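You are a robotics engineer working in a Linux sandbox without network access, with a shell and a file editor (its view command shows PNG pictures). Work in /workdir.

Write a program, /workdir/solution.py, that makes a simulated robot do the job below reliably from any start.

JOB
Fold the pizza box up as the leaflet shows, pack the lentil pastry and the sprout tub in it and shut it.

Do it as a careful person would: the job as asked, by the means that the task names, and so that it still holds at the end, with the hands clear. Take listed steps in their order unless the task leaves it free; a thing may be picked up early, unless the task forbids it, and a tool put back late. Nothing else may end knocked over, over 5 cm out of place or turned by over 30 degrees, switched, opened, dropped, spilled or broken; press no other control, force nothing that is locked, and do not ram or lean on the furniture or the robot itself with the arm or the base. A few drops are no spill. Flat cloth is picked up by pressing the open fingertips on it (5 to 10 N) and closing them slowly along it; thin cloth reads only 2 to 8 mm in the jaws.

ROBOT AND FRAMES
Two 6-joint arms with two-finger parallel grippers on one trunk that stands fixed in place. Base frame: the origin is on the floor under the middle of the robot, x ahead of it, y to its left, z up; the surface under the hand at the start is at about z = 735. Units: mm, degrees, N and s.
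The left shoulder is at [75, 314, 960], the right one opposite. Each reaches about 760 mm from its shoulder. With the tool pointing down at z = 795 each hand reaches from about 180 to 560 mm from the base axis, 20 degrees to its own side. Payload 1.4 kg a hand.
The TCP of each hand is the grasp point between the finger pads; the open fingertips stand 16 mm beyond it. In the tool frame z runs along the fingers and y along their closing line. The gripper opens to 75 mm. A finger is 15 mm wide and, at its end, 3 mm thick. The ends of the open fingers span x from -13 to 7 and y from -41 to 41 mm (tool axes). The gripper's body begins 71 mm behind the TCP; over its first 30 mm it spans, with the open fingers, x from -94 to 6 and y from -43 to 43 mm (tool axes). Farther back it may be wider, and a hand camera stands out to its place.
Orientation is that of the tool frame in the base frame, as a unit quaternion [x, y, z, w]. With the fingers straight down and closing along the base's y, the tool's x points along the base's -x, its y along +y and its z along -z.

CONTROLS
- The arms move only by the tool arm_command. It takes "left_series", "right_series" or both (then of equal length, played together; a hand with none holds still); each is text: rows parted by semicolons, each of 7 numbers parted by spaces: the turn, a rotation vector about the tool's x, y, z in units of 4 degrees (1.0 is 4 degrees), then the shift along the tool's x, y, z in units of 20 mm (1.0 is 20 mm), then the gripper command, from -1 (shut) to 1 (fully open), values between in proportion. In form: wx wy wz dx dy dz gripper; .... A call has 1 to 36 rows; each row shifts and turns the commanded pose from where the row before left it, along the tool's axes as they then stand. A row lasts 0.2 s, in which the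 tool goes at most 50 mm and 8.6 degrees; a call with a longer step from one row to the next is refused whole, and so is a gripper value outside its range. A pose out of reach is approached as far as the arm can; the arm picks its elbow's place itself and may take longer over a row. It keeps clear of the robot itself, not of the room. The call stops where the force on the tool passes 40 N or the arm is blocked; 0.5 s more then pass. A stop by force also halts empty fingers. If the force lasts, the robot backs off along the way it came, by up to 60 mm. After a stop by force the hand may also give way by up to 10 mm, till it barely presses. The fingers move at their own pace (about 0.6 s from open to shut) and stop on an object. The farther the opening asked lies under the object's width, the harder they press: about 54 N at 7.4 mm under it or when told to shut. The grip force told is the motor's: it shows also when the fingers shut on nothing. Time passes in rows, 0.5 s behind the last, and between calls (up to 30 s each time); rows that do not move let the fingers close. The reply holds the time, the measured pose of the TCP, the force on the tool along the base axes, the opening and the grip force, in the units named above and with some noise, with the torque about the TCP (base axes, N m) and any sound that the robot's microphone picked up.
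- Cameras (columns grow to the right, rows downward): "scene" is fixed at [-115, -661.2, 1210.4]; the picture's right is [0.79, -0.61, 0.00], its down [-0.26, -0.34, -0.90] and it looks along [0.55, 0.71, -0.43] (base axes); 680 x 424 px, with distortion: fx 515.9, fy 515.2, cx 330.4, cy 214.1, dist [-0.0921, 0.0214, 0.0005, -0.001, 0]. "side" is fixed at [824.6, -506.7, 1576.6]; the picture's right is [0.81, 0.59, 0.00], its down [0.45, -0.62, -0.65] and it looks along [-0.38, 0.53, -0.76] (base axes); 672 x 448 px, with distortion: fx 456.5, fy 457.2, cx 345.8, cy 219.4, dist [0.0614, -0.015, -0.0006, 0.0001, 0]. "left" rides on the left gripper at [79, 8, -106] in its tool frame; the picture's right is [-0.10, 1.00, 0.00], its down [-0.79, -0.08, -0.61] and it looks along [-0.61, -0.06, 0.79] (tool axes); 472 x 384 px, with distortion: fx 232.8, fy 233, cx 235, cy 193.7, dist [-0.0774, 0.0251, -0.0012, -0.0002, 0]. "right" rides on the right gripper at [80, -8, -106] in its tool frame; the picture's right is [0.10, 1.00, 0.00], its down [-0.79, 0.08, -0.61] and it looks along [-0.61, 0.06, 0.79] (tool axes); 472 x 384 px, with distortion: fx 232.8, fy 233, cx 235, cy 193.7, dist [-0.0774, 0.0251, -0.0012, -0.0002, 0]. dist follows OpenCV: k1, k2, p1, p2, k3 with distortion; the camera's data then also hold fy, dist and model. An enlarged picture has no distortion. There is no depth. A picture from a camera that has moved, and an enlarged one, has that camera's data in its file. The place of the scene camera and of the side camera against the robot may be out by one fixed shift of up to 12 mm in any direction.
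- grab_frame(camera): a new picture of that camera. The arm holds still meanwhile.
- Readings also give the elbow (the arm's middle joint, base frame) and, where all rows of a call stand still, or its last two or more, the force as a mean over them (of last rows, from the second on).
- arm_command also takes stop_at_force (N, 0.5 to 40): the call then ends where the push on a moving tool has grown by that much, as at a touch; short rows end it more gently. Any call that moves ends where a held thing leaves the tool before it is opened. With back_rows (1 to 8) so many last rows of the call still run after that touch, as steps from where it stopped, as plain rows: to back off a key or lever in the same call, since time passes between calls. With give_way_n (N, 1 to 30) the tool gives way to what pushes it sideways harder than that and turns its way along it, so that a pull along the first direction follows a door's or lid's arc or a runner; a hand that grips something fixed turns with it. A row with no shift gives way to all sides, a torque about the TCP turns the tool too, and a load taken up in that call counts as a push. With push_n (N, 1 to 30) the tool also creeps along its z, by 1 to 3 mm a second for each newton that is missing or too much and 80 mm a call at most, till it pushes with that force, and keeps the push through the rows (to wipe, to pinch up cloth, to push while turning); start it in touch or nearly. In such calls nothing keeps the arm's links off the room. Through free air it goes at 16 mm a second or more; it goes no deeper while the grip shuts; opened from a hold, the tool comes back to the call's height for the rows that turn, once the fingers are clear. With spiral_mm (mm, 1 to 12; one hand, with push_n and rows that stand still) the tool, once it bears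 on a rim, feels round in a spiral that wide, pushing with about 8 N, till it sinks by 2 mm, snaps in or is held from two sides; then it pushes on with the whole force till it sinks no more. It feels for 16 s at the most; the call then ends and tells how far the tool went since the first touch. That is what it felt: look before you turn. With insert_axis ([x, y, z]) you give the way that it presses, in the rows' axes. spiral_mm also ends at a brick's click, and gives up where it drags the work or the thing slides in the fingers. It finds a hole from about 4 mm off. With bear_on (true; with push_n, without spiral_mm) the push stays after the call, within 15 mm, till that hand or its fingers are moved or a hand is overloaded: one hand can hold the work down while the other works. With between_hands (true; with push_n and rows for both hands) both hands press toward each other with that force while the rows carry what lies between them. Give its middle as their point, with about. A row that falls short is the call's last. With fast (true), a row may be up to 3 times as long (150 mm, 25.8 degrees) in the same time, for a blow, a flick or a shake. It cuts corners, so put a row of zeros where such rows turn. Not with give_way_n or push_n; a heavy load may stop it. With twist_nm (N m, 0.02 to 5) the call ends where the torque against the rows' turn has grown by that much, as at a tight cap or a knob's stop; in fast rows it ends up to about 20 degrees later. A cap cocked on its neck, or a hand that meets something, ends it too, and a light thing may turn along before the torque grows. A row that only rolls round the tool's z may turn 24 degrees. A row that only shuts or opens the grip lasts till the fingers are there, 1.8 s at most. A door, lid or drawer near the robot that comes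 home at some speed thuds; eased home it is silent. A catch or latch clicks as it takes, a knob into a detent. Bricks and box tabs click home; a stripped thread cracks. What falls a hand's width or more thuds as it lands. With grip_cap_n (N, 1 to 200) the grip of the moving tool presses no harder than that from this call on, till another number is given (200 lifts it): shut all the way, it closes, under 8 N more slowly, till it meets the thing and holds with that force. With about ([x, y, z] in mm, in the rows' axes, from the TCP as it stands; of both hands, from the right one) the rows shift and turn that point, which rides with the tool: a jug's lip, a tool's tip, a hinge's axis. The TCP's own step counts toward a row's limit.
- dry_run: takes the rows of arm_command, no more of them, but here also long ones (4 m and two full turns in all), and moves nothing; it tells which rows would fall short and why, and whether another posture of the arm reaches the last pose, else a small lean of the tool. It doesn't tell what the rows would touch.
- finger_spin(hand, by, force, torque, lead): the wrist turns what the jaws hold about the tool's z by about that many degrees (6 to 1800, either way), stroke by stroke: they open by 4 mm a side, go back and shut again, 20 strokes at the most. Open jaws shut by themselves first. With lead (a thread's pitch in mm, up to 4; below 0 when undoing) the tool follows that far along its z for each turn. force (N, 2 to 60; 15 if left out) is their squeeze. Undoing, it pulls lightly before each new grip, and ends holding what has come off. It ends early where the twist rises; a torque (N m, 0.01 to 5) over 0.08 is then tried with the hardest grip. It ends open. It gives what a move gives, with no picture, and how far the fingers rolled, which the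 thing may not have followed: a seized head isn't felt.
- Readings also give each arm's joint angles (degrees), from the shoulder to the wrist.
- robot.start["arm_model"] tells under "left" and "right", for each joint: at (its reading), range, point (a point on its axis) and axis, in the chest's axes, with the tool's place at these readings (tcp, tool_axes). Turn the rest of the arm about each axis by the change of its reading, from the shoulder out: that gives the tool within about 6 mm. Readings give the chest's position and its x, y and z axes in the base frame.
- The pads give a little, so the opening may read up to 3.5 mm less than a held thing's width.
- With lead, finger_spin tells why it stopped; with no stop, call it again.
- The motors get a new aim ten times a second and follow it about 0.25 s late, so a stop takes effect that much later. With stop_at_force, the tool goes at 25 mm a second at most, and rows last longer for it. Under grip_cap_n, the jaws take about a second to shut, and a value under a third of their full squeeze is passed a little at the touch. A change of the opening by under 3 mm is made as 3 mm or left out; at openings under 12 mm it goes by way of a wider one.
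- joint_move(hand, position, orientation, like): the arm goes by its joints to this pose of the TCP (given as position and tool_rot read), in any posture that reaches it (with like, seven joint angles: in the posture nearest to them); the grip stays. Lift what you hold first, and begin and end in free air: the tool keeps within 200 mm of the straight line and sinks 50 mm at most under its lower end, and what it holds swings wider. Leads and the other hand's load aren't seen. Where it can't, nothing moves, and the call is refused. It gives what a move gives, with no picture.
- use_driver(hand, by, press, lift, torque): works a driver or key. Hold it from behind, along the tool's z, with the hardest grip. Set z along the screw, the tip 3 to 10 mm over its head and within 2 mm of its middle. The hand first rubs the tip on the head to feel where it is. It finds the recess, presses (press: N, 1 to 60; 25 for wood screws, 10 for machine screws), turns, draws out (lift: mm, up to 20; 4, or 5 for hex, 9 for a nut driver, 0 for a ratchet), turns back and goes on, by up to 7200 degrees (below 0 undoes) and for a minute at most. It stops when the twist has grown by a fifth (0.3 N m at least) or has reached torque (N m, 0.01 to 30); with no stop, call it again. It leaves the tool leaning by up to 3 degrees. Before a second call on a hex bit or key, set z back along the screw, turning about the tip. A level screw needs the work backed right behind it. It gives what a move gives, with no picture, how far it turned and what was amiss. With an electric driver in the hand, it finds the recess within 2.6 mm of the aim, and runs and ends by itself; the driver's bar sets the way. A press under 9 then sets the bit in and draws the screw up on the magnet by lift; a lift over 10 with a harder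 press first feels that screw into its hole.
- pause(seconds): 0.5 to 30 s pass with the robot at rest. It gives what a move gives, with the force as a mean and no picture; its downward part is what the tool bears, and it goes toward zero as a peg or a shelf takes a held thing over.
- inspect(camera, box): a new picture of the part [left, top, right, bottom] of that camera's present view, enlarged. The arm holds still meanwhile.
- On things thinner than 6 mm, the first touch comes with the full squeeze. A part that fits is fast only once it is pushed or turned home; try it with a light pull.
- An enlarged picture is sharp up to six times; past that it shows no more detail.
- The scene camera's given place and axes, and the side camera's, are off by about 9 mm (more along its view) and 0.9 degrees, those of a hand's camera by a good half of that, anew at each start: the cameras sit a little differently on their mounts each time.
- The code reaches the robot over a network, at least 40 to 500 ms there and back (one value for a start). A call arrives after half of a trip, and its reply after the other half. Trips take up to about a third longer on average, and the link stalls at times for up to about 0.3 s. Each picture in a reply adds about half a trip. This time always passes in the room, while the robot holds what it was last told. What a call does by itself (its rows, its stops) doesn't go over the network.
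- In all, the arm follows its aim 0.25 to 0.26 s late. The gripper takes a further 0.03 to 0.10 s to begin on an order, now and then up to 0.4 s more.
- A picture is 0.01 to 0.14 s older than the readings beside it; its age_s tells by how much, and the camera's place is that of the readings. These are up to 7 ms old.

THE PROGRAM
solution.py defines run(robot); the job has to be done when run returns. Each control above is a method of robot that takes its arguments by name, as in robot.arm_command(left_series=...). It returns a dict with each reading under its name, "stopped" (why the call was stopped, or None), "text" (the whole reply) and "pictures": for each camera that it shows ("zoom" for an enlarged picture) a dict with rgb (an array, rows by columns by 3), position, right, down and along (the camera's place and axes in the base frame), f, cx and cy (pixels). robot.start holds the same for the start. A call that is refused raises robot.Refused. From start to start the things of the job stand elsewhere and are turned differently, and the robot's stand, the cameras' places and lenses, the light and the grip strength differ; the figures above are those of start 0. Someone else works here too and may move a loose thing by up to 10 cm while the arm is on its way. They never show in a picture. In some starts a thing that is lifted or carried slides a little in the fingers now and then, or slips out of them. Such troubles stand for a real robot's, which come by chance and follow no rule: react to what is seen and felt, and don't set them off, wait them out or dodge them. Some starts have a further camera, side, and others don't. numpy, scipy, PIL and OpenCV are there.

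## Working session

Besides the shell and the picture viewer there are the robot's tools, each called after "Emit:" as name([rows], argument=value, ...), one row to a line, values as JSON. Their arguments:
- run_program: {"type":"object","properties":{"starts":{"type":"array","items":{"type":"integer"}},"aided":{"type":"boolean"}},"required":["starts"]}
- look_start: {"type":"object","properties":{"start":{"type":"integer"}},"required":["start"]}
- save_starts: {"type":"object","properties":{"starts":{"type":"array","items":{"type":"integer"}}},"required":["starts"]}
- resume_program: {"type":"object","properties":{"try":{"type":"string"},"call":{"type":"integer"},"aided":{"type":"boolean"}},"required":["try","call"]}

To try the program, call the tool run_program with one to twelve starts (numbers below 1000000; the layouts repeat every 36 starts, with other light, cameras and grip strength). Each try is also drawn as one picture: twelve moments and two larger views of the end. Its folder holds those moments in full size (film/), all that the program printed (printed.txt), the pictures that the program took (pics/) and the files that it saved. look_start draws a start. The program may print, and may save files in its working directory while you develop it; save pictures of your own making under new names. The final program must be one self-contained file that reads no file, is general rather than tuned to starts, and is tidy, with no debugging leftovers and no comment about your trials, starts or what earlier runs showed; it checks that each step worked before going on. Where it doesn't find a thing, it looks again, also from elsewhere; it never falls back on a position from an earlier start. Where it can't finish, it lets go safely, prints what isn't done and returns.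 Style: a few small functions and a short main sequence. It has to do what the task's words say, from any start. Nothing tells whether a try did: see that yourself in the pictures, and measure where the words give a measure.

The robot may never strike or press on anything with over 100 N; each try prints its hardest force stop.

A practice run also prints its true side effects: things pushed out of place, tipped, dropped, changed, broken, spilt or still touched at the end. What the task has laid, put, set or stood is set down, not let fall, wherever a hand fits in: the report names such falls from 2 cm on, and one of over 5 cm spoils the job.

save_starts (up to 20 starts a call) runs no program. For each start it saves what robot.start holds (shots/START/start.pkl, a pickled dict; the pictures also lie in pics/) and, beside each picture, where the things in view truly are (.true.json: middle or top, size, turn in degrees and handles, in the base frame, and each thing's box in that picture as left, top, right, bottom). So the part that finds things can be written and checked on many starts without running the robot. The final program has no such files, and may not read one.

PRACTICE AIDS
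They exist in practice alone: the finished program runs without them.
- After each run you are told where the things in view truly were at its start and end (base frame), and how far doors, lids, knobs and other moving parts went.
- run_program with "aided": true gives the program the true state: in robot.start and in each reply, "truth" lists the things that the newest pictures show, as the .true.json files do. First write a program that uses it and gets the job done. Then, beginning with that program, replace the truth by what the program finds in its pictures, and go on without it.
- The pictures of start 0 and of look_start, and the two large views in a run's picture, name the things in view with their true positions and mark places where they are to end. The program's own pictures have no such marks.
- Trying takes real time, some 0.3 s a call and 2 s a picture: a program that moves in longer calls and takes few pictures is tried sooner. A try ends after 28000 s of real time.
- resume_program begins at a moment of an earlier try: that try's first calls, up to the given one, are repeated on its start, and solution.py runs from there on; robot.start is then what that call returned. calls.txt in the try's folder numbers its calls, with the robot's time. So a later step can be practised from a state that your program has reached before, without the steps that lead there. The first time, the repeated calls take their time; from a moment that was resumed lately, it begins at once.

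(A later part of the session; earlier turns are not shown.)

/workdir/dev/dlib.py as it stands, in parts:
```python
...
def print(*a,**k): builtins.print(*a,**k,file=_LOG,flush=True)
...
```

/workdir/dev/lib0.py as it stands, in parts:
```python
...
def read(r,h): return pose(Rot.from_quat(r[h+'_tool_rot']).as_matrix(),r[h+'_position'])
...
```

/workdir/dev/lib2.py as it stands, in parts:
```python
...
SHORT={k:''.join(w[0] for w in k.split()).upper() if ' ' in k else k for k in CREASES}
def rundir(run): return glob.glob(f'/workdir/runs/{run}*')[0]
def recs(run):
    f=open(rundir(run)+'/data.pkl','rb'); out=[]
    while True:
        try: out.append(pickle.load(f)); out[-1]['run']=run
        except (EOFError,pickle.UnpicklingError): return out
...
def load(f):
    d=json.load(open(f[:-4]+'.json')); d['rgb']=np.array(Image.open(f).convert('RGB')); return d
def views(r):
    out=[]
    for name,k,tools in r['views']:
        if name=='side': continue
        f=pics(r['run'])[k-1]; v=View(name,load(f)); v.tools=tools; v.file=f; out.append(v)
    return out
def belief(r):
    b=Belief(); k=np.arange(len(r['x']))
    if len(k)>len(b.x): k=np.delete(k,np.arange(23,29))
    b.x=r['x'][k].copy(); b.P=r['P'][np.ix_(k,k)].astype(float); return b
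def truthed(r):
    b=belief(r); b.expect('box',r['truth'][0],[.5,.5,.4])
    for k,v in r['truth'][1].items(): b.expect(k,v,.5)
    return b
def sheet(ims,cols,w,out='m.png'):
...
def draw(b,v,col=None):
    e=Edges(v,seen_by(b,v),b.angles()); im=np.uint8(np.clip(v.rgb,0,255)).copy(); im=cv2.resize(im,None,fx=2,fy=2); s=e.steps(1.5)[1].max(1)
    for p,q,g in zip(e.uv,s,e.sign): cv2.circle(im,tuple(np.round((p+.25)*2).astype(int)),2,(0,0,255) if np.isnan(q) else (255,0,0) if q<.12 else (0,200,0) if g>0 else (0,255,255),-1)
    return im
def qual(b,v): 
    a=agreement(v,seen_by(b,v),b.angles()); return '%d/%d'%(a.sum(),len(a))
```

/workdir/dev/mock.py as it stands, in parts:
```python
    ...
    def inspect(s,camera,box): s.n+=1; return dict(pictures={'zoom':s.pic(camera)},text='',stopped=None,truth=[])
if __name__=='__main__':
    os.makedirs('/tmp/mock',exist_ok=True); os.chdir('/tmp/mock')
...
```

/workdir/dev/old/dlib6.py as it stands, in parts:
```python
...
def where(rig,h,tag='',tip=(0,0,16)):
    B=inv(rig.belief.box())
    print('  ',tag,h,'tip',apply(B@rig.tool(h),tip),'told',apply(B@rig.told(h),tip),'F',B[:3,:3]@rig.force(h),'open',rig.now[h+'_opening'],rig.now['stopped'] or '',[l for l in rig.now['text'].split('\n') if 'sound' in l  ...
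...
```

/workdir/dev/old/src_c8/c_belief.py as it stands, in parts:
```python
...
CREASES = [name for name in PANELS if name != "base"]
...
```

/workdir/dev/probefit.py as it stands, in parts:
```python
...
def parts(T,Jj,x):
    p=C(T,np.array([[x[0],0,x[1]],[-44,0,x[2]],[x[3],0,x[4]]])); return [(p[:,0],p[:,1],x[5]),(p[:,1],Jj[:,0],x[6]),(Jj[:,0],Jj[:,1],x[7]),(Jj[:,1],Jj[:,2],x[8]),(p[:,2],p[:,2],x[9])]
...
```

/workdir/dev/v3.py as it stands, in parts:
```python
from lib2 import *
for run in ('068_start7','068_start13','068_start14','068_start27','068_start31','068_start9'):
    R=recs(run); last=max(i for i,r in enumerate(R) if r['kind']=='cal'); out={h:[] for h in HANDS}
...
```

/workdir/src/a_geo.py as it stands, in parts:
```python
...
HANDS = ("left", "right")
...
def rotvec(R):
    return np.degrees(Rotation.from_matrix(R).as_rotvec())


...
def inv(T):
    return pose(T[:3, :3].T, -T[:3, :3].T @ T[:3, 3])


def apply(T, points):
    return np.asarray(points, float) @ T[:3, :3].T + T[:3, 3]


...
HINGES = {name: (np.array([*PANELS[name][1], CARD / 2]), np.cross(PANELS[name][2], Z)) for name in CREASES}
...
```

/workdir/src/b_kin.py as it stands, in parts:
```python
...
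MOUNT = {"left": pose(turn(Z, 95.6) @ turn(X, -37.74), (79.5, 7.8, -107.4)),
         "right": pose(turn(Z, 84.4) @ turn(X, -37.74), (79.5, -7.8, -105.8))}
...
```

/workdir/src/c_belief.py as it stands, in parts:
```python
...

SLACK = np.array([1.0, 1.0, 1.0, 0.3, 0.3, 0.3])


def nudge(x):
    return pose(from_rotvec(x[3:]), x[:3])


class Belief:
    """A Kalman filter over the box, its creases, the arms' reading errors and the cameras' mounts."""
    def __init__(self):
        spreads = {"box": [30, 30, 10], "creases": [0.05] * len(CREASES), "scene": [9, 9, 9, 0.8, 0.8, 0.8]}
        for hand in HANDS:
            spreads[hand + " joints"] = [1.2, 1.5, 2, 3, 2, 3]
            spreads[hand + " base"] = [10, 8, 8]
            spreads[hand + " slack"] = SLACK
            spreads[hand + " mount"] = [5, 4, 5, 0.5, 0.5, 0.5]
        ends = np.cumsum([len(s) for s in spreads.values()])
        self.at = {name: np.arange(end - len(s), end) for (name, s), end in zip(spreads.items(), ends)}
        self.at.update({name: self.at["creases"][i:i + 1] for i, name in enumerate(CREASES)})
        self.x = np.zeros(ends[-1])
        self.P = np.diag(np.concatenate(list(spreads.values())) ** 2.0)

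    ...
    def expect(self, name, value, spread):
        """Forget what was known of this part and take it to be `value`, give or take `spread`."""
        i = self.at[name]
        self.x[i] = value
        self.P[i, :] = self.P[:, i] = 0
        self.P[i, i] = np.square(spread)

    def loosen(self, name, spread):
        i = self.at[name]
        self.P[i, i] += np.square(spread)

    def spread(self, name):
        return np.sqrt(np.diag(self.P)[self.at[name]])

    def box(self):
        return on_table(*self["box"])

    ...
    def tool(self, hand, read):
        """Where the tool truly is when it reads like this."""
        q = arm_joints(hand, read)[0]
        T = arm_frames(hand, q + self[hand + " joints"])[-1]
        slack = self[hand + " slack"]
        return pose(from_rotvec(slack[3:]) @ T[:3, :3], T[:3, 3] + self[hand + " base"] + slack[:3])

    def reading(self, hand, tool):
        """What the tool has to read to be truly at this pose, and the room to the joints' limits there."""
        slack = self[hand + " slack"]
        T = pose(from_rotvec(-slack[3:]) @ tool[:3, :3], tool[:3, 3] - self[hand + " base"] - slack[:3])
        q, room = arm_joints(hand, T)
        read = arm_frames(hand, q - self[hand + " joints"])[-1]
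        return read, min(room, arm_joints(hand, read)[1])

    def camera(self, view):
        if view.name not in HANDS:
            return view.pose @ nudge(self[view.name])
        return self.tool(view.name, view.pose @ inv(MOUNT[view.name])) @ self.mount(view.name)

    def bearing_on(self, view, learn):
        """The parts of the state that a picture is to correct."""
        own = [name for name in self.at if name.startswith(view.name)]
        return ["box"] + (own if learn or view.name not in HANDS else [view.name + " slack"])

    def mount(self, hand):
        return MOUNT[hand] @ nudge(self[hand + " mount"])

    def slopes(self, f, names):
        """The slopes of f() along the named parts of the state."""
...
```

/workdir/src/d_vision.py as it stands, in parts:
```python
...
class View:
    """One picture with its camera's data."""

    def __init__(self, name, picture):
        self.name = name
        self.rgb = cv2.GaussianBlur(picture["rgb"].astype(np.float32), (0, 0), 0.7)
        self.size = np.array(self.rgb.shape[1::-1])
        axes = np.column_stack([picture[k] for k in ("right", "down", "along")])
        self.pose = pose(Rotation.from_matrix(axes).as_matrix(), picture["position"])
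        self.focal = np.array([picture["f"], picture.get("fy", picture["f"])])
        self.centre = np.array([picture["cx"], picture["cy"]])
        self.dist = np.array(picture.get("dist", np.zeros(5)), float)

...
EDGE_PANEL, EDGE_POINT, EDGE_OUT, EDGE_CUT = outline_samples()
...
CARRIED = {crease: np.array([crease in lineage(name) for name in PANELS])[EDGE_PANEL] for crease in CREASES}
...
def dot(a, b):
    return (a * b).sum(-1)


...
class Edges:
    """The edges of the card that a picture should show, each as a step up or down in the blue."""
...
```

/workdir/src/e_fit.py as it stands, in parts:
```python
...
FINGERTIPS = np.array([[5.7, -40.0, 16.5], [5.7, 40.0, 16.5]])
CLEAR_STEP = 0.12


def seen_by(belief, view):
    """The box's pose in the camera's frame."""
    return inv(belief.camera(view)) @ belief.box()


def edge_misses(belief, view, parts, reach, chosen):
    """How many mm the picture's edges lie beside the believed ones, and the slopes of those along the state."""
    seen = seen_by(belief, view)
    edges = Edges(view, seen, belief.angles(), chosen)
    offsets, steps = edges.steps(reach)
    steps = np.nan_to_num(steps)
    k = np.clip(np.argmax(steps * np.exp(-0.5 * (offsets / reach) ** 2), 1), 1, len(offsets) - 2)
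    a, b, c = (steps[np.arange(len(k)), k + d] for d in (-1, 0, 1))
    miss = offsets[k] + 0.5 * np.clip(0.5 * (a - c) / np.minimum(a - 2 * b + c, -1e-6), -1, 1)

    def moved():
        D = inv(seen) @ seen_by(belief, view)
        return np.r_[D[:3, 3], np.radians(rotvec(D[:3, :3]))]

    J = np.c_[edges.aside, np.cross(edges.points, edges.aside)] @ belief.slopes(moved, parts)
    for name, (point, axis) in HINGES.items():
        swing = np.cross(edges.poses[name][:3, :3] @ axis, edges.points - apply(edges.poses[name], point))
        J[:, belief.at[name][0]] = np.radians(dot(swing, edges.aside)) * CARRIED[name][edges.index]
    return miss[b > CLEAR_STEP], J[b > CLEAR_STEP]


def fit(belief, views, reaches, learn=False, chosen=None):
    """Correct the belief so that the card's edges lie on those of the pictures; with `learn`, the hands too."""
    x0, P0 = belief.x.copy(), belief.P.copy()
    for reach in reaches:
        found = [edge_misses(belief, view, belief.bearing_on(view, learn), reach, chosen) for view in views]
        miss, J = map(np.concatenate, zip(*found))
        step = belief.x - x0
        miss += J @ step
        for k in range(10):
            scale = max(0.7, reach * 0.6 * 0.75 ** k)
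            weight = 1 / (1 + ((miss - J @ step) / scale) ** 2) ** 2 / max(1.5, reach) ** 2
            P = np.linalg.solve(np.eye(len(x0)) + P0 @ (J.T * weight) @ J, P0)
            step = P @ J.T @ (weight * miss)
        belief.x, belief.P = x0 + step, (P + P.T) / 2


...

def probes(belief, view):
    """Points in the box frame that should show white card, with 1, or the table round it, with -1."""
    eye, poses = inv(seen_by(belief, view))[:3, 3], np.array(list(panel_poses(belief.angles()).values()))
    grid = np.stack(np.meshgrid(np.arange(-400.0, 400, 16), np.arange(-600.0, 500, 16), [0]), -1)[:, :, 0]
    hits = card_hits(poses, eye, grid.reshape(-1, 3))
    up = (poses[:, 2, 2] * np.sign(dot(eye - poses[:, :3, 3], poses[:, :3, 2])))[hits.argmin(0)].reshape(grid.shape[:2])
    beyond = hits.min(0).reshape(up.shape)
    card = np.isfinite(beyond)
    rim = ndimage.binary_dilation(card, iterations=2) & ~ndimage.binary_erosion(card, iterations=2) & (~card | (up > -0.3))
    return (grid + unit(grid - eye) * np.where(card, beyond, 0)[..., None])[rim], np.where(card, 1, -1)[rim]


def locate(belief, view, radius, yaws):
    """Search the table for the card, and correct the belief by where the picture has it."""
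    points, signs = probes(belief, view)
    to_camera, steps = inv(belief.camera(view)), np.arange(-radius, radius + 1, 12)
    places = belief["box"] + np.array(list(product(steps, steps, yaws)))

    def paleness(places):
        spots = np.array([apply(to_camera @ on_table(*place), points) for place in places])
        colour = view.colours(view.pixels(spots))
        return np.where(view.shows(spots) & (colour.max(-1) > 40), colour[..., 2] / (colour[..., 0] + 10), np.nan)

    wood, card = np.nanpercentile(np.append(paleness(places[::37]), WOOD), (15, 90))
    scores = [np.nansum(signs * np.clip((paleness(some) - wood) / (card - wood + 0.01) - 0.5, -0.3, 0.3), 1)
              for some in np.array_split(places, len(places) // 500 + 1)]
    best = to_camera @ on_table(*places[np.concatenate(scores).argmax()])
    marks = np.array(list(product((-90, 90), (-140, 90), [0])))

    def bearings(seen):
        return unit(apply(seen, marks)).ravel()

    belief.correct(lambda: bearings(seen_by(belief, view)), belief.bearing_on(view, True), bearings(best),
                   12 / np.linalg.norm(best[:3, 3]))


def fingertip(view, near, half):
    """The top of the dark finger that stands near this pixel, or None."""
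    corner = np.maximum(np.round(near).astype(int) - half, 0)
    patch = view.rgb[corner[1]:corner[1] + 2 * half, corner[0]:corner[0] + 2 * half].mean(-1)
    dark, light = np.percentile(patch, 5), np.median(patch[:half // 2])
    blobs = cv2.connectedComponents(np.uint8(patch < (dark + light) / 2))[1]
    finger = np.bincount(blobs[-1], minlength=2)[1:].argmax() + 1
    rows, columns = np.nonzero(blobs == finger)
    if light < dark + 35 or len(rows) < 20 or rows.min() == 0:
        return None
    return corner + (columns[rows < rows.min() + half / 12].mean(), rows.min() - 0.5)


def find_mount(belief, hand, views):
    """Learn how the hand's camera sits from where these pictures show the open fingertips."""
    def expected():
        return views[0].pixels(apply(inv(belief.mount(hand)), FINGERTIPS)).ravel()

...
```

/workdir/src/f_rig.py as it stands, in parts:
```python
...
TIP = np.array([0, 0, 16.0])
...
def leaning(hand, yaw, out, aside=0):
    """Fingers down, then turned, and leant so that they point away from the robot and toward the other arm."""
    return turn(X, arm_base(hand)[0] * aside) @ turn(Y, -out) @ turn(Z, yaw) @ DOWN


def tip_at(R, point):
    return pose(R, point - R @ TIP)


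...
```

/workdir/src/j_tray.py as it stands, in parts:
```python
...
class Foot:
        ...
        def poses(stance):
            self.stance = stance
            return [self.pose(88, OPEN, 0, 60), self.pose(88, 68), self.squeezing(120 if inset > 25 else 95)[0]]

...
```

```bash
cd /workdir; python3 - <<'E'
s=open('src/c_belief.py').read()
s=s.replace('''            spreads[hand + " mount"] = [5, 4, 5, 0.5, 0.5, 0.5]
''','''            spreads[hand + " mount"] = [5, 4, 5, 0.5, 0.5, 0.5]
        spreads.update({hand + " park": PARK for hand in HANDS})
''')
s=s.replace('''"scene": [9, 9, 9, 0.8, 0.8, 0.8]}''','''"scene": SCENE}''')
s=s.replace('''SLACK = np.array([1.0, 1.0, 1.0, 0.3, 0.3, 0.3])
''','''# How far off, in mm and degrees: the scene camera, a hand from one move to the next, and a hand where it waits.
SCENE, SLACK, PARK = (np.repeat(spread, 3) for spread in ((9, 0.8), (1, 0.3), (4, 0.6)))
''')
a=s.index('    def camera(self'); b=s.index('    def mount(self')
s=s[:a]+'''    def camera(self, view):
        if view.name not in HANDS:
            return view.pose @ nudge(self[view.name])
        at = self.tool(view.name, view.pose @ inv(MOUNT[view.name])) @ self.mount(view.name)
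        return at @ nudge(self[view.name + " park"]) if view.parked else at

'''+s[b:]
open('src/c_belief.py','w').write(s)
s=open('src/d_vision.py').read()
s=s.replace('''    def __init__(self, name, picture):
        self.name = name
''','''    def __init__(self, name, picture, parked=False):
        self.name, self.parked = name, parked
        errors = ["slack", "park"] if parked else ["slack", "joints", "base", "mount"]
        self.parts = ["box"] + ([f"{name} {error}" for error in errors] if name in HANDS else [name])
''')
open('src/d_vision.py','w').write(s)
s=open('src/e_fit.py').read()
s=s.replace('def edge_misses(belief, view, parts, reach, chosen)','def edge_misses(belief, view, reach, chosen)').replace('belief.slopes(moved, parts)','belief.slopes(moved, view.parts)').replace('belief.bearing_on(view, True)','view.parts')
a=s.index('def fit('); b=s.index('def probes')
s=s[:a]+'''def fit(belief, views, reaches, chosen=None, jolt=0):
    """Correct the belief so that the card's edges lie on those of the pictures, beginning `jolt` away from it."""
    x0, P0 = belief.x, belief.P
    belief.x = x0 + jolt
    for reach in reaches:
        miss, J = map(np.concatenate, zip(*(edge_misses(belief, view, reach, chosen) for view in views)))
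        step = belief.x - x0
        miss += J @ step
        for k in range(10):
            scale = max(0.7, reach * 0.6 * 0.75 ** k)
            weight = 1 / (1 + ((miss - J @ step) / scale) ** 2) ** 2 / max(1.5, reach) ** 2
            P = np.linalg.solve(np.eye(len(x0)) + P0 @ (J.T * weight) @ J, P0)
            step = P @ J.T @ (weight * miss)
        belief.x, belief.P = x0 + step, (P + P.T) / 2


def judge(belief, views):
    """A function that tells of each edge that the pictures should show, from 0 to 1, how clearly it is there."""
    seen = [seen_by(belief, view) for view in views]

    def agreement(angles, chosen=None, reach=1.5):
        steps = np.concatenate([Edges(view, T, angles, chosen).steps(reach)[1].max(1) for view, T in zip(views, seen)])
        return np.clip(steps[~np.isnan(steps)] / CLEAR_STEP - 0.5, 0, 1)

    return agreement


def likeness(belief, views, chosen=None):
    """The share of the believed edges that the pictures bear out."""
    found = judge(belief, views)(belief.angles(), chosen)
    return found.sum() / (len(found) + 5)


def best_fit(belief, views, reaches, tries, chosen=None):
    """Fit from several beginnings, till one agrees well with the pictures, and keep the best."""
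    x0, P0, fits = belief.x, belief.P, []
    jolts = np.random.default_rng(0).multivariate_normal(0 * x0, P0, tries - 1, check_valid="ignore")
    for jolt in [0, *jolts]:
        belief.x, belief.P = x0, P0
        fit(belief, views, reaches, chosen, jolt)
        fits.append((likeness(belief, views, chosen), belief.x, belief.P))
        if fits[-1][0] > 0.8:
            break
    share, belief.x, belief.P = max(fits, key=lambda found: found[0])
    return share


def carried_by(creases):
    return np.any([CARRIED[name] for name in creases] + [EDGE_PANEL < 0], 0)


def search_creases(belief, views, expected):
    """Try out angles for the creases that were worked, and for others whose edges are not where they were."""
    agreement, before = judge(belief, views), belief.angles()

    def best(angles, choices):
        chosen = carried_by(choices[0])
        return {**angles, **max(choices, key=lambda choice: (agreement({**angles, **choice}, chosen, 3) - 0.4).sum()
                                - sum(abs(angle - likely[name]) for name, angle in choice.items()) / 5)}

    angles = likely = {**before, **expected}
    if expected:
        angles = best(angles, [{name: before[name] + share * (angle - before[name]) for name, angle in expected.items()}
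                               for share in np.arange(-0.2, 1.5, 0.05)])
    for name in CREASES * 2:
        found = agreement(angles, CARRIED[name], 2)
        if found.sum() < 0.8 * len(found) - 2:
            step = 1.5 if name in ("back", "lid") else 3
            low, high = sorted((before[name], likely[name]))
            angles = best(angles, [{name: a} for a in [angles[name], *np.arange(low - 30, high + 31, step)]])
    for name, angle in angles.items():
        if name in expected or abs(angle - before[name]) > 1:
            belief.expect(name, angle, 5)


def refit(belief, views, expected):
    """Bring the belief up to date with these pictures; returns how well they then agree."""
    for hand in HANDS:
        belief.expect(hand + " slack", 0, SLACK)
    belief.loosen("creases", np.where(np.abs(belief["creases"]) > 5, 2, 0.3))
    best_fit(belief, views, (10, 6, 4, 2), 6, ~carried_by(expected))
    search_creases(belief, views, expected)
    belief.P *= 1
    fit(belief, views, (5, 3, 2, 2))
    share = likeness(belief, views)
    for hand in HANDS:
        belief.expect(hand + " slack", 0, SLACK)
    return share


'''+s[b:]
open('src/e_fit.py','w').write(s)
E
cd dev; python3 - <<'E'
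s=open('lib2.py').read()
s=s.replace("v=View(name,load(f));","v=View(name,load(f),r['kind']=='survey' or r['kind']=='food' and r.get('near') is None);")
s=s.replace('''    if len(k)>len(b.x): k=np.delete(k,np.arange(23,29))
    b.x=r['x'][k].copy(); b.P=r['P'][np.ix_(k,k)].astype(float); return b''','''    if len(k)==71: k=np.delete(k,np.arange(23,29))
    n=len(k); b.x[:n]=r['x'][k]; b.P[:n,:n]=r['P'][np.ix_(k,k)]; return b''')
s=s.replace("a=agreement(v,seen_by(b,v),b.angles())","a=judge(b,[v])(b.angles())")
open('lib2.py','w').write(s)
E
python3 -c "
from lib2 import *
print(len(Belief().x), len(recs('068_start7')[0]['x']))"; ls ../runs | sed -n '58,70p' | tr '\n' ' '; python3 - <<'E'
import json
print(json.load(open('/workdir/runs/068_start7/pics/000_scene.json')))
E
```

```text
77 71
058_start32 059_start32 060_start32 061_start12 061_start19 062_start19 063_start19 064_start19 065_start19 066_start19 067_start19 068_start13 068_start14 {'position': [284.2, -901.7, 1208.5], 'right': [0.9809, -0.1947, 0.0], 'down': [-0.0911, -0.4591, -0.8837], 'along': [0.1721, 0.8668, -0.468], 'f': 452.3, 'cx': 330.4, 'cy': 214.1, 'fy': 451.7, 'dist': [-0.0921, 0.0214, 0.0005, -0.001, 0], 'model': 'radial', 'age_s': 0.047}
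```

```bash
cd /workdir; python3 - <<'E'
s=open('src/e_fit.py').read()
s=s.replace("    belief.P *= 1\n","")
a=s.index('def fingertip')
s=s[:a]+'''def align(belief, view, radius):
    """Fit one picture whose camera is little known; where that fails, search this far round and fit again."""
    searched = copy.deepcopy(belief)
    share = best_fit(belief, [view], FAR_FIT, 3)
    if share < 0.8:
        locate(searched, view, radius, np.arange(-9, 10, 3))
        if best_fit(searched, [view], FAR_FIT, 20) > share:
            belief.x, belief.P = searched.x, searched.P
    share = likeness(belief, [view])
    for hand in HANDS:
        belief.expect(hand + " slack", 0, SLACK)
    return share


'''+s[a:]
s=s.replace("CLEAR_STEP = 0.12\n","CLEAR_STEP = 0.12\nFAR_FIT = 16, 12, 8, 5, 3, 2, 2  # how far, in mm, each round of a fit looks for the edges\n")
open('src/e_fit.py','w').write(s)
E
cd dev; cat > replay.py <<'E'
import os; os.environ['OMP_NUM_THREADS']=os.environ['OPENBLAS_NUM_THREADS']='1'
from lib2 import *
import sys,time
cv2.setNumThreads(1)
def f0(v): return '['+','.join('%.0f'%x for x in v)+']'
def handerr(b,r):
    t=truthed(r); out=[]
    for h,y in (('left',90),('right',-30)):
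        T=tip_at(leaning(h,0,8,8),(0,y,30)); rd=b.reading(h,b.box()@T)[0]
        out.append(apply(inv(t.box())@t.tool(h,rd),TIP)-apply(T,TIP))
    return np.array(out)
def replay(run,upto=999,verbose=False):
    R=recs(run); b=Belief(); b.expect('box',(450,-130,0),[200,200,30]); v=View('scene',load(rundir(run)+'/pics/000_scene.png'))
    locate(b,v,180,np.arange(-33,34,3)); b.expect('box',b['box'],[40,40,5]); b.expect('scene',0,SCENE)
    prev=None; fresh=False; msgs=[]; E=[]; t0=time.time(); states={}
    for i,r in enumerate(R[:upto]):
        if r['kind']=='food': continue
        V=views(r); old=belief(r)
        if r['kind']=='cal':
            h=V[0].name; ok=find_mount(b,h,V[:3]); q=[align(b,v,72) for v in V[3:]]; fresh=True; msgs.append('cal %s %s'%(h[0],' '.join('%.2f'%x for x in q)))
        elif fresh:
            q=[]
            for v in V: b.expect(v.parts[-1],0,PARK if v.parked and v.name in HANDS else SCENE); q.append(align(b,v,36))
            fresh=False; msgs.append('park %s gauge %s hands %s %s'%(' '.join('%.2f'%x for x in q),f0(b['box']-r['truth'][0]),*(np.round(e,1) for e in handerr(b,r))))
        else:
            if np.abs(old['box']-prev[0]).max()>1e-3: b.expect('box',old['box']+b['box']-prev[0],old.spread('box'))
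            b.loosen('box',(4,4,1.5)); states[i]=(b.x.copy(),b.P.copy())
            q=refit(b,V,r['expected']); e=handerr(b,r); E.append(e)
            bad=['%s %.0f/%.0f'%(SHORT[k],b.angle(k),a) for k,a in r['truth'][1].items() if abs(b.angle(k)-a)>(5 if k not in('top','inner') and 'ear' not in k else 10)]
            if bad or np.abs(e).max()>3.5 or q<.6 or verbose: msgs.append('%d %s q%.2f %s %s'%(i,r['tag'][:13],q,f0(e[0])+f0(e[1]) if np.abs(e).max()>3.5 else '',' '.join(bad)))
        states['a%d'%i]=(b.x.copy(),b.P.copy()); prev=r['truth']
    E=np.array(E); pickle.dump(states,open(f'/tmp/st_{run}.pkl','wb'))
    return run+' %.0fs rms %s\n  '%(time.time()-t0,np.sqrt((E**2).mean(0)).round(1).ravel() if len(E) else '')+' | '.join(msgs)
if __name__=='__main__':
    from multiprocessing import Pool
    runs=sys.argv[1:] or ['068_start7','068_start13','068_start14','068_start27','068_start31','068_start9']
    with Pool(2) as p:
        for s in p.imap(replay,runs): print(s,flush=True)
E
time python3 replay.py 068_start7 068_start27
```

```text
068_start7 40s rms [8.9 9.5 1.1 5.1 8.4 0.6]
  cal l 0.97 0.95 0.95 | cal r 0.96 0.93 0.95 | park 0.98 0.95 0.94 gauge [-5,-3,-1] hands [-30.1   9.   -3.6] [-0.7  0.6 -0.1] | 11 drag q0.60 [-24,3,0][-16,5,-0] near -27/0 front -12/0 far -27/0 | 12 drag q0.66 [-23,3,0][-15,5,-0] near -27/0 front -12/-0 far -33/0 | cal l 0.71 0.72 0.82 | cal r 0.59 0.60 0.00 | park 0.84 0.86 0.80 gauge [-14,2,1] hands [-9.6  2.8  1.2] [-4.3  5.8 -0.6] | 16 raise_wall -1 q0.93 [-7,3,1][-2,6,-1] front -12/0 far -33/0 | 17 raise_wall -1 q0.92 [-7,2,1][-3,5,-1] front -12/0 far -33/0 | 18 raise_wall -1 q0.96 [-6,2,1][-3,5,-1] front -12/0 far -33/0 | 19 raise_wall -1 q0.98 [-7,2,1][-3,5,-1] front -12/0 far -33/0 | 20 drag q0.96 [-6,2,1][-2,5,-1] front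 -12/0 far -33/0 | 21 raise_wall -1 q0.93 [-6,2,1][-2,5,-1] front -12/0 far -33/0 | 22 raise_wall -1 q0.96 [-7,2,1][-3,5,-1] front -12/0 far -33/0 | 23 drag q0.95 [-6,2,1][-2,5,-1] front -12/-0 far -33/0 | 24 raise_wall 1 q0.96 [-6,1,1][-2,4,-1] front -12/0 | 25 raise_wall 1 q0.96 [-6,1,1][-2,4,-1] front -12/0 | 26 raise_wall 1 q0.95 [-7,1,1][-2,4,-1] front -13/0 | 27 raise_wall 1 q0.95 [-6,2,1][-2,4,-1] front -13/0 | 28 raise_wall 1 q0.96 [-6,1,1][-2,4,-1] front -13/0 | 29 raise_wall 1 q0.91 [-6,2,1][-2,5,-1] front -13/0 | 30 raise_wall 1 q0.93 [-6,2,1][-2,5,-1] front -13/0 | 31 fold_ears -1 q0.89 [-6,2,1][-2,5,-1] front -14/-0 | 32 fold_ears 1 q0.86 [-6,3,1][-2,6,-1] front -13/0 | 33 raise_front q0.88 [-6,3,1][-2,5,-1]  | 34 raise_front q0.84 [-7,1,1][-2,4,-1]  | 35 crease_top q0.85 [-6,2,1][-2,5,-1]  | 36 roll_front q0.89 [-5,2,1][-2,5,-1] inner 93/108 | 37 roll_front q0.59 [-5,-16,1][-2,-13,-1] NBE 104/89 front 71/90 top 58/80 FBE 117/88 | 38 raise_lid q0.54 [-5,-16,1][-1,-13,-1] NBE 103/90 back -5/37 NFE 59/90 front 71/90 top 58/80 FBE 117/90 | 39 fold_wing -1 q0.60 [-3,-17,1][1,-14,-0] NBE 103/90 back -8/36 NFE 58/90 front 71/90 top 58/81 FBE 117/90 | 40 fold_wing -1 q0.63 [-3,-16,1][-0,-13,-0] NBE 106/90 NFE 53/90 front 71/90 top 60/81 FBE 116/90 | 41 fold_wing 1 q0.67 [-4,-17,1][-3,-13,-0] NBE 107/90 NFE 52/90 front 72/90 top 61/81 FBE 116/90 flap -18/-1 | 42 fold_wing 1 q0.59 [-4,-18,1][-2,-14,-0] NBE 119/90 NFE 48/90 front 71/90 top 61/81 FBE 108/90 flap -17/-6 | 43 fold_flap q0.63 [-11,-15,1][-6,-12,-1] NBE 126/90 NFE 48/90 front 72/90 far 82/89 top 62/81 FBE 108/90 flap -16/-6 | 44 fold_flap q0.60 [-10,-14,1][-5,-11,-1] near 101/89 NBE 125/90 NFE 38/90 front 73/90 far 83/89 top 63/81 FBE 105/90 FFE 62/90 flap 83/63 FW 82/91 | 45 - q0.61 [-10,-13,1][-5,-11,-1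] near 102/89 NBE 126/90 NFE 37/90 front 73/90 far 83/89 top 64/81 FBE 105/90 FFE 62/90 flap 81/63 FW 82/91 | 48 move_food pas q0.62 [-10,-13,1][-6,-10,-1] near 102/89 NBE 126/90 back 42/36 NFE 38/90 front 74/90 far 82/89 top 65/81 FBE 105/90 FFE 53/90 flap 82/63 FW 83/91 | 50 - q0.63 [-10,-13,1][-6,-10,-1] near 100/89 NBE 126/90 back 42/36 NFE 38/90 front 74/90 far 82/89 top 65/81 FBE 105/90 FFE 51/90 flap 82/63 FW 82/91 | 54 move_food ut  q0.60 [-10,-13,1][-7,-11,-1] near 100/89 NBE 126/90 back 42/36 NFE 38/90 front 75/90 lid -7/-0 far 81/89 top 64/81 FBE 105/90 FFE 51/90 flap 79/63 FW 81/91 | 56 shut q0.43 [-10,-18,1][-8,-15,-1] NBE 126/90 back 45/90 NFE 38/90 front 74/90 lid 24/58 far 81/89 top 61/81 FBE 105/90 FFE 45/90 flap 72/62 FW 81/91 | 57 shut q0.58 [-13,-13,1][-10,-11,-1] NBE 126/90 back 44/87 NFE 38/90 front 75/90 lid 19/93 far 81/89 top 60/81 FBE 105/90 FFE 45/90 FW 102/91
068_start27 42s rms [1.2 0.8 0.2 0.8 0.8 0.1]
  cal l 0.96 0.89 0.93 | cal r 0.94 0.87 0.95 | park 0.79 0.94 0.96 gauge [-9,1,0] hands [-1.3  0.9  0.1] [-0.5  0.6 -0. ] | cal l 0.88 0.88 0.79 | cal r 0.94 0.91 0.93 | park 0.66 0.93 0.93 gauge [-9,0,1] hands [-1.2  0.3  0.3] [0.2 0.3 0.1] | 29 roll_front q0.74  NFE 76/90 top 44/80 | 30 raise_lid q0.65  NFE 75/90 top 46/83 lid 6/-1 back 30/35 | 31 fold_wing -1 q0.72  NFE 75/90 top 47/84 lid 5/-1 | 32 fold_wing -1 q0.76  NFE 78/90 top 50/83 FFE 79/90 | 33 fold_wing 1 q0.74  NFE 78/90 top 51/84 NW 70/90 FFE 80/90 | 34 fold_wing 1 q0.71  top 53/83 NW 79/90 flap 0/-6 | 35 fold_flap q0.67  top 58/84 flap 0/-6 | 36 fold_flap q0.69  inner 137/96 NFE 78/90 top 57/84 lid 10/-0 back 28/36 | 37 - q0.70  inner 139/96 NFE 76/90 top 56/84 lid 9/-0 back 29/36 | 40 move_food pas q0.71  inner 139/96 NFE 76/90 top 55/84 lid 7/-0 back 30/36 | 42 - q0.74  inner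 140/96 NFE 76/90 top 54/84 | 46 move_food ut  q0.74  inner 142/96 NFE 77/90 top 52/84 | 48 shut q0.73  inner 141/96 NFE 77/90 top 53/84 FFE 79/90 | 49 shut q0.73  inner 143/96 NFE 77/90 top 51/84 FFE 67/90 | 50 shut q0.73  inner 144/96 NFE 77/90 top 50/84 FFE 67/90 | 51 shut q0.72  inner 145/96 NFE 77/90 top 49/84 FFE 67/90
real	0m44.390s
user	1m24.995s
sys	0m0.560s
```

```bash
cd /workdir/dev; cat > v4.py <<'E'
from lib2 import *
from collections import defaultdict
D=defaultdict(list)
for run in ('068_start7','068_start13','068_start14','068_start27','068_start31','068_start9'):
    for r in recs(run):
        if r['kind']!='survey': continue
        b=belief(r); ch={k:(b.angle(k),a) for k,a in r['truth'][1].items() if abs(a-b.angle(k))>4}
        key=r['tag']+('*' if len(r['views'])<4 else '')
        if np.abs(b['box']-r['truth'][0]).max()>3 and b.spread('box')[0]<20: D[key].append(run[9:]+str((r['truth'][0]-b['box']).round().astype(int)).replace(' ',',').replace(',,',','))
        if not key.startswith('raise_wall'): D[key]+=['%s%.0f>%.0f'%(SHORT[k],*v) for k,v in ch.items() if run in ('068_start7','068_start27','068_start31')]
for k,v in D.items(): print(k,':',' '.join(v)[:700])
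E
python3 v4.py
```

```text
 : 
drag : 7[,17,-12,-8] 7[,4,-3,-3] 7[,6,-4,-2] 7[,9,-2,-1] 13[,18,-39,-4] 13[,3,-4,-2] 13[,8,-5,-1] 13[,5,-2,-1] 13[,8,1,-2] 13[13,5,-3] 13[-17,-4,,3] 13[-14,-2,,3] 13[-11,-2,,2] 14[-1,4,3] 14[8,1,1] 14[8,0,1] 14[,9,-1,1] 27[-4,-1,-1] 27[,8,-4,-1] 27[,8,-2,0] 31[,7,-6,-4] 31[,5,-4,-3] 31[,5,-3,0] 31[,6,-1,0] 31[6,0,1] 31[,4,-1,2] 9[-2,-4,-2]
- : 
raise_wall -1 : 7[12,-3,0] 7[,8,-2,-1] 7[12,3,-1] 13[,6,-1,0] 13[13,-2,0] 13[11,0,-1] 13[108,33,-11] 13[143,60,-17] 13[95,9,6] 14[7,0,0] 14[11,-1,0] 27[,9,-1,0] 27[11,-2,-1] 31[,8,-1,1] 31[44,10,-3] 31[13,4,0] 31[19,4,-1] 31[47,11,-3] 31[44,13,-3]
fold_ears -1 : NBE-1>89 FBE-13>91 NBE-0>90 FBE-12>90 NBE-1>90 FBE-27>90
fold_ears 1 : NFE-0>77 FFE-13>76 NFE-0>77 FFE-12>76 NFE-1>76 FFE-27>76
raise_front : front-0>38 far87>81 top1>15 FFE76>80 top1>17 front-0>36 FFE76>80 far85>80 top1>20 front0>31 far89>82 FFE76>80
crease_top : 7[-6,-3,-1] top15>55 13[-1,-6,0] 14[-4,-4,0] 27[-2,-4,0] top17>56 31[,0,-5,0] top20>56 9[-4,-3,-1]
roll_front : near76>88 NFE80>90 front38>90 far81>90 top55>70 inner1>108 FFE80>90 7[,2,21,0] top70>80 inner108>98 14[,-3,-58,,1] inner2>98 NFE80>90 top56>80 front36>90 FFE80>90 near78>89 far80>89 NFE80>90 near76>89 inner1>99 top56>80 front31>90 far82>90 FFE80>90
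raise_lid : back0>37 back0>35 back0>34 lid-0>8
fold_wing -1* : 
fold_wing -1 : NW0>91 NW0>90 flap1>-4 NW1>90 flap0>-5
fold_wing 1* : 7[4,3,1] 27[4,2,1] 9[5,2,0]
fold_wing 1 : flap-1>-6 FW0>91 FW0>91 FW0>91
fold_flap* : 
fold_flap : flap-6>63 flap-6>62 flap-7>61
move_food pastry : 
move_food ut tub : 7[4,3,1] 27[7,6,1] 9[7,5,2]
shut* : 7[0,4,0] back36>90 lid-0>58 13[,-2,-48,-1] 13[,-7,-47,-2] 13[,-9,-44,-2] back30>90 lid8>56 31[,1,-46,-1] 31[,-5,-48,-2] 31[,-8,-46,-2]
shut : lid58>93 flap62>87 13[,-7,-47,-4] 13[,-3,-15,,0] 13[,0,-16,,0] inner97>86 top82>93 back90>86 lid56>81 flap61>88 31[,-3,-44,-4] 31[,-1,-15,,0] 31[,0,-13,,0]
raise_wall 1 : 14[-7,-1,0] 27[-5,0,0] 9[-7,0,0] 9[-6,0,0] 9[-4,1,0]
```

```bash
cd /workdir; python3 - <<'E'
s=open('src/c_belief.py').read()
s=s.replace('''        self.x = np.zeros(ends[-1])
''','''        self.loose = set()  # the creases that have been worked and are not held by anything
        self.x = np.zeros(ends[-1])
''')
open('src/c_belief.py','w').write(s)
s=open('src/e_fit.py').read()
a=s.index('def edge_misses'); b=s.index('def fit(')
s=s[:a]+'''def edge_slopes(belief, view, chosen):
    """The edges that a picture should show, and how many mm they move sideways along each part of the state."""
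    seen = seen_by(belief, view)
    edges = Edges(view, seen, belief.angles(), chosen)

    def moved():
        D = inv(seen) @ seen_by(belief, view)
        return np.r_[D[:3, 3], np.radians(rotvec(D[:3, :3]))]

    J = np.c_[edges.aside, np.cross(edges.points, edges.aside)] @ belief.slopes(moved, view.parts)
    for name, (point, axis) in HINGES.items():
        swing = np.cross(edges.poses[name][:3, :3] @ axis, edges.points - apply(edges.poses[name], point))
        J[:, belief.at[name][0]] = np.radians(dot(swing, edges.aside)) * CARRIED[name][edges.index]
    return edges, J


def edge_misses(belief, view, reach, chosen):
    """How many mm the picture's edges lie beside the believed ones, and the slopes of those."""
    edges, J = edge_slopes(belief, view, chosen)
    offsets, steps = edges.steps(reach)
    steps = np.nan_to_num(steps)
    k = np.clip(np.argmax(steps * np.exp(-0.5 * (offsets / reach) ** 2), 1), 1, len(offsets) - 2)
    a, b, c = (steps[np.arange(len(k)), k + d] for d in (-1, 0, 1))
    miss = offsets[k] + 0.5 * np.clip(0.5 * (a - c) / np.minimum(a - 2 * b + c, -1e-6), -1, 1)
    return miss[b > CLEAR_STEP], J[b > CLEAR_STEP]


def clarity(steps):
    return np.clip(steps / CLEAR_STEP - 0.5, 0, 1)


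def likely_slide(belief, views, chosen):
    """The small move of the box over the table that puts most of the chosen edges on those of the pictures."""
    moves = np.array(list(product(range(-24, 25, 2), range(-24, 25, 2), range(-8, 9))))
    scores = -np.abs(moves) @ (0.2, 0.2, 0.6)
    for view in views:
        edges, J = edge_slopes(belief, view, chosen)
        found = ndimage.maximum_filter1d(clarity(np.nan_to_num(edges.steps(40)[1])), 9)
        columns = np.clip(np.int32(moves @ J[:, belief.at["box"]].T * 2 + 80.5), 0, 160)
        scores += found[np.arange(len(J)), columns].sum(1)
    return moves[scores.argmax()]


'''+s[b:]
s=s.replace("return np.clip(steps[~np.isnan(steps)] / CLEAR_STEP - 0.5, 0, 1)","return clarity(steps[~np.isnan(steps)])")
a=s.index('def search_creases'); b=s.index('def probes')
s=s[:a]+'''def search_creases(belief, views, expected):
    """Try out angles for the creases that were worked, and for other loose ones whose edges are not in place."""
    agreement, before = judge(belief, views), belief.angles()

    def best(angles, choices):
        chosen = carried_by(choices[0])
        return {**angles, **max(choices, key=lambda choice: (agreement({**angles, **choice}, chosen, 3) - 0.4).sum()
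                                - sum(abs(angle - likely[name]) for name, angle in choice.items()) / 5)}

    angles = likely = {**before, **expected}
    if expected:
        angles = best(angles, [{name: before[name] + share * (angle - before[name]) for name, angle in expected.items()}
                               for share in np.arange(0, 1.31, 0.05)])
    for name in [name for name in CREASES if name in belief.loose] * 2:
        found = agreement(angles, CARRIED[name], 2)
        if found.sum() < 0.8 * len(found) - 2:
            low, high = sorted((before[name], likely[name]))
            trials = np.arange(max(low - 30, -30 if "ear" in name else -6), min(high + 30, 112), 2)
            angles = best(angles, [{name: angle} for angle in [angles[name], *trials]])
    for name, angle in angles.items():
        if name in expected or abs(angle - before[name]) > 1:
            belief.expect(name, angle, 4)


def follow(belief, views, expected):
    """Find where the box has slid and how its creases stand now; returns how well the pictures then agree."""
    still = ~carried_by(expected)
    slide = likely_slide(belief, views, still)
    belief.expect("box", belief["box"] + slide, [4, 4, 1.5])
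    fit(belief, views, (4, 3, 2), still)
    search_creases(belief, views, expected)
    fit(belief, views, (5, 3, 2, 2))
    return likeness(belief, views)


def refit(belief, views, expected):
    """The belief brought up to date with these pictures, and how well they agree with it."""
    belief.loose.update(expected)
    for name in belief.loose:
        belief.loosen(name, 2)
    best = copy.deepcopy(belief)
    share = follow(best, views, expected)
    for view in views:
        if share < 0.6:
            moved = copy.deepcopy(belief)
            moved.loosen("box", [100, 100, 15])
            locate(moved, view, 144, np.arange(-20, 21, 4))
            share, best = max((share + 0.001, best), (follow(moved, views, expected), moved), key=lambda pair: pair[0])
    for hand in HANDS:
        best.expect(hand + " slack", 0, SLACK)
    return best, share


'''+s[b:]
s=s.replace('''def best_fit(belief, views, reaches, tries, chosen=None):''','''def best_fit(belief, views, reaches, tries):''').replace("fit(belief, views, reaches, chosen, jolt)\n        fits.append((likeness(belief, views, chosen)","fit(belief, views, reaches, jolt=jolt)\n        fits.append((likeness(belief, views)")
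s=s.replace('def likeness(belief, views, chosen=None)','def likeness(belief, views)').replace('found = judge(belief, views)(belief.angles(), chosen)','found = judge(belief, views)(belief.angles())')
open('src/e_fit.py','w').write(s)
s=open('dev/replay.py').read()
s=s.replace('''            b.loosen('box',(4,4,1.5)); states[i]=(b.x.copy(),b.P.copy())
            q=refit(b,V,r['expected']);''','''            X_=dict(r['expected']); tag=r['tag']
            if tag.startswith('raise_wall') and X_: w=list(X_)[0]; b.loose|={f'{w} {e} ear' for e in ('front','back')}
            if tag=='raise_lid': X_={'back':35,'lid':0,'flap':0}
            elif 'lid' in X_ and X_['lid']==10: X_.update(back=35,lid=0)
            if tag.startswith('fold_wing') and X_: X_.update(back=b.angle('back'),lid=b.angle('lid'))
            if tag=='roll_front': X_.update({k:90 for k in CREASES if k in('near','far') or 'front ear' in k})
            if tag=='raise_lid' and 'front' in b.loose:
                for k in b.loose: b.expect(k,r['truth'][1].get(k,90),.05)
                b.loose=set()
            states[i]=(copy.deepcopy(b),X_)
            b,q=refit(b,V,X_);''').replace("(b.x.copy(),b.P.copy()); prev","copy.deepcopy(b); prev").replace("pickle.dump(states,","pickle.dump({k:(v[0].__dict__,v[1]) if isinstance(v,tuple) else v.__dict__ for k,v in states.items()},")
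s=s.replace("(5 if k not in('top','inner') and 'ear' not in k else 10)]","(5 if k not in('top','inner') and 'ear' not in k else 12)]").replace("msgs.append('%d %s q%.2f %s %s'%(i,r['tag'][:13]","msgs.append('%d %s q%.2f %s %s'%(i,r['tag'][:3]+r['tag'][5:9]+r['tag'][-2:]")
open('dev/replay.py','w').write(s)
E
cd dev; time python3 replay.py | cut -c1-1500
```

```text
068_start7 17s rms [1.3 1.7 0.2 0.8 1.6 0.1]
  cal l 0.97 0.95 0.95 | cal r 0.96 0.93 0.95 | park 0.98 0.95 0.94 gauge [-5,-3,-1] hands [-30.1   9.   -3.6] [-0.7  0.6 -0.1] | cal l 0.90 0.96 0.86 | cal r 0.95 0.95 0.93 | park 0.98 0.94 0.95 gauge [-5,-1,-0] hands [-0.6  0.3  0.3] [-0.3  0.9  0.1] | 36 rolfronnt q0.89  inner 93/108 | 37 rolfronnt q0.88  top 64/80 | 43 folflapap q0.71  flap 18/-6 FW 98/91 | 56 shuut q0.43 [6,-7,0][4,-6,-0] back 97/90 lid 51/58
068_start13 31s rms [1.7 2.5 0.3 0.7 1.9 0.1]
  cal l 0.94 0.93 0.86 | cal r 0.94 0.96 0.95 | park 0.98 0.98 0.97 gauge [-5,-2,0] hands [-51.   40.8  -7.4] [-0.5  0.2 -0.3] | 11 draag q0.94 [-1,4,-0][-1,5,-0]  | cal l 0.82 0.88 0.69 | cal r 0.95 0.96 0.81 | park 0.98 0.98 0.87 gauge [-6,3,1] hands [-0.9  1.7 -0.1] [-0.3  1.1  0.1] | 26 rai_wal-1 q0.95 [-10,2,-1][-0,1,-0]  | 28 rai_wal-1 q0.84  near 71/41 NBE -24/-4 | 30 draag q0.98  NFE 4/-9 | 44 rolfronnt q0.83  NFE 77/90 inner 62/98 | 49 folwing 1 q0.75  flap -1/-7 | 50 folflapap q0.79 [-1,-3,-0][-0,-4,-0] flap -2/-7 | 66 shuut q0.69  flap 41/63 | 67 shuut q0.64 [-0,-5,-0][-0,-5,-0] back 106/86 lid 61/81 flap 65/88 | 68 shuut q0.83  flap 80/88 | 69 shuut q0.93  top 82/95 inner 98/84 flap 80/88 | 70 shuut q0.79  top 82/95 inner 98/84 flap 80/88 | 71 shuut q0.91 [3,4,-0][0,4,0] top 82/95 inner 97/84 flap 80/88 | 72 shuut q0.78  top 82/95 inner 97/84 flap 80/88 | 73 shuut q0.88 [-2,11,-1][1,5,0] top 82/95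 inner 97/84 flap 80/88
068_start14 18s rms [0.6 0.8 0.  0.6 0.6 0.1]
  cal l 0.92 0.90 0.96 | cal r 0.97 0.87 0.95 | park 0.98 0.95 0.98 gauge [-5,10,1] hands [-0.4  0.8  0.1] [0.1 0.5 0.3] | cal l 0.96 0.88 0.95 | cal r 0.96 0.89 0.95 | park 0.98 0.96 0.97 gauge [-5,10,1] hands [-0.2  1.   0. ] [0.3 0.7 0.2] | 44 rolfronnt q0.83  NFE 75/90
068_start27 27s rms [1.5 1.2 0.4 0.8 1.1 0.1]
  cal l 0.96 0.89 0.93 | cal r 0.94 0.87 0.95 | park 0.79 0.94 0.96 gauge [-9,1,0] hands [-1.3  0.9  0.1] [-0.5  0.6 -0. ] | cal l 0.89 0.88 0.79 | cal r 0.94 0.91 0.93 | park 0.66 0.93 0.93 gauge [-10,0,1] hands [-1.5  0.3  0.4] [0.2 0.4 0.1] | 29 rolfronnt q0.76  NFE 74/90 top 64/80 | 33 folwing 1 q0.56 [-0,-4,0][-0,-3,0] 
068_start31 33s rms [2.7 3.4 0.5 0.5 1.1 0.1]
  cal l 0.91 0.89 0.84 | cal r 0.97 0.96 0.96 | park 0.98 0.98 0.93 gauge [-5,-0,-0] hands [-65.   33.9  -8.3] [-0.4  0.4 -0.2] | cal l 0.81 0.91 0.62 | cal r 0.95 0.96 0.96 | park 0.98 0.98 0.89 gauge [-8,0,1] hands [-1.   0.8  0.1] [-0.1  0.7  0.1] | 42 rai_front q0.84  far 87/82 | 46 folwing-1 q0.76  flap 19/0 | 47 folwing-1 q0.72  flap 28/-5 | 48 folwing 1 q0.68  flap 35/-5 | 49 folwing 1 q0.67  flap 22/-7 | 64 shuut q0.95  top 81/93 flap 78/88 | 65 shuut q0.86  top 81/93 flap 79/88 | 66 shuut q0.92  inner 98/84 top 81/95 flap 79/88 | 67 shuut q0.82  inner 98/84 top 81/95 flap 79/88 | 68 shuut q0.87  inner 98/84 top 81/95 flap 79/88 | 69 shuut q0.81 [-9,11,-2][1,1,0] inner 98/84 top 81/95 flap 79/88 | 70 shuut q0.91 [-16,20,-3][1,2,0] inner 98/84 top 81/95 flap 79/88
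068_start9 28s rms [1.6 5.3 1.4 2.7 2.3 0.3]
  cal l 0.55 0.42 0.67 | cal r 0.95 0.96 0.95 | park 0.98 0.97 0.83 gauge [-1,-3,-0] hands [ 1.5 -4.6  0.5] [ 3.5 -0.9  0.2] | 11 draag q0.93 [-2,-5,1][4,0,-0]  | cal l 0.95 0.53 0.84 | cal r 0.96 0.94 0.95 | park 0.98 0.96 0.84 gauge [-0,3,-0] hands [-1.1 -4.5  1.4] [ 3.2  1.9 -0.4] | 15 rai_wal-1 q0.97 [-2,-4,1][3,3,-0]  | 16 rai_wal-1 q0.98 [-2,-4,1][3,3,-0]  | 19 rai_wal-1 q0.97 [-2,-3,1][4,3,-0]  | 20 rai_wal-1 q0.95 [-1,-4,1][2,2,-0]  | 22 rai_wal 1 q0.95 [-1,-4,1][3,2,-0]  | 26 draag q0.94 [-2,-4,1][3,2,-0]  | 27 rai_wal 1 q0.94 [-2,-4,1][3,2,-0]  | 29 rai_wal 1 q0.94 [-1,-4,1][4,3,-0]  | 30 folears-1 q0.91 [-1,-4,1][3,3,-0]  | 32 rai_front q0.85 [-1,-4,1][4,3,-0]  | 33 cree_toop q0.83 [-2,-4,1][3,2,-0]  | 34 rolfronnt q0.85  inner 64/98 | 35 rai_lidid q0.69 [-2,-7,1][2,-0,-0] flap -4/1 | 36 folwing-1 q0.73 [0,-7,1][2,0,0] flap 9/1 | 37 folwing-1 q0.70 [1,-5,1][2,3,0] NW 73/91 flap 8/-1 | 38 folwing 1 q0.70 [0,-9,1][1,-0,-0] NW 73/91 flap 7/-1 | 39 folwing 1 q0.70 [1,-7,1][1,1,-0] flap 32/-6 | 40 folflapap q0.68 [-2,-8,1][3,-2,-0] flap 29/-6 | 41 folflapap q0.76 [-3,-7,1][2,-1,-0]  | 42 -- q0.77 [-3,-7,1][2,-0,-0]  | 45 movfoodry q0.79 [-2,-7,1][2,-0,-0]  | 47 -- q0.79 [-2,-7,1][2,-1,-0]  | 51 movfoodub q0.79 [-1,-6,1][3,0,-0]  | 53 shuut q0.77 [-1,-7,1][3,-1,-0] flap 56/62 | 54 shuut q0.77 [-1,-7,1][3,-1,-0]  | 55 shuut q0.78 [-1,-7,1][3,-0,-0]  | 56 shuut q0.77 [-1,-7,1][3,-1,-0] 
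real	1m30.534s
user	2m41.410s
sys	0m1.404s
```

```bash
cd /workdir/dev; cat >> lib2.py <<'E'
def state(run,key):
    d=pickle.load(open(f'/tmp/st_{run}.pkl','rb'))[key]; b=Belief(); b.__dict__.update(d[0] if isinstance(d,tuple) else d); return (b,d[1]) if isinstance(d,tuple) else b
E
python3 - <<'E'
from lib2 import *
ims=[]
R=recs('068_start9'); b=state('068_start9','a0'); V=views(R[0]); print(b['left mount'],b['left joints'],belief(R[2])['left mount'])
ims+=[draw(b,v) for v in (V[0],V[3],V[4])]
for run,i in (('068_start9',37),('068_start27',33),('068_start7',56)):
    b,X_=state(run,i); V=views(recs(run)[i]); b.loose|=set(X_); follow(b,V,X_); ims+=[draw(b,v) for v in V]+[np.zeros((9,9,3))]*(3-len(V))
sheet(ims,3,560)
E
```

```text
[ 0.6  0.9  4.8 -0.   0.1 -0. ] [-0.3  0.8  0.4 -0.1  0.6  3.4] [ 0.4  0.5  5.3 -0.2  0.2  0.1]
```

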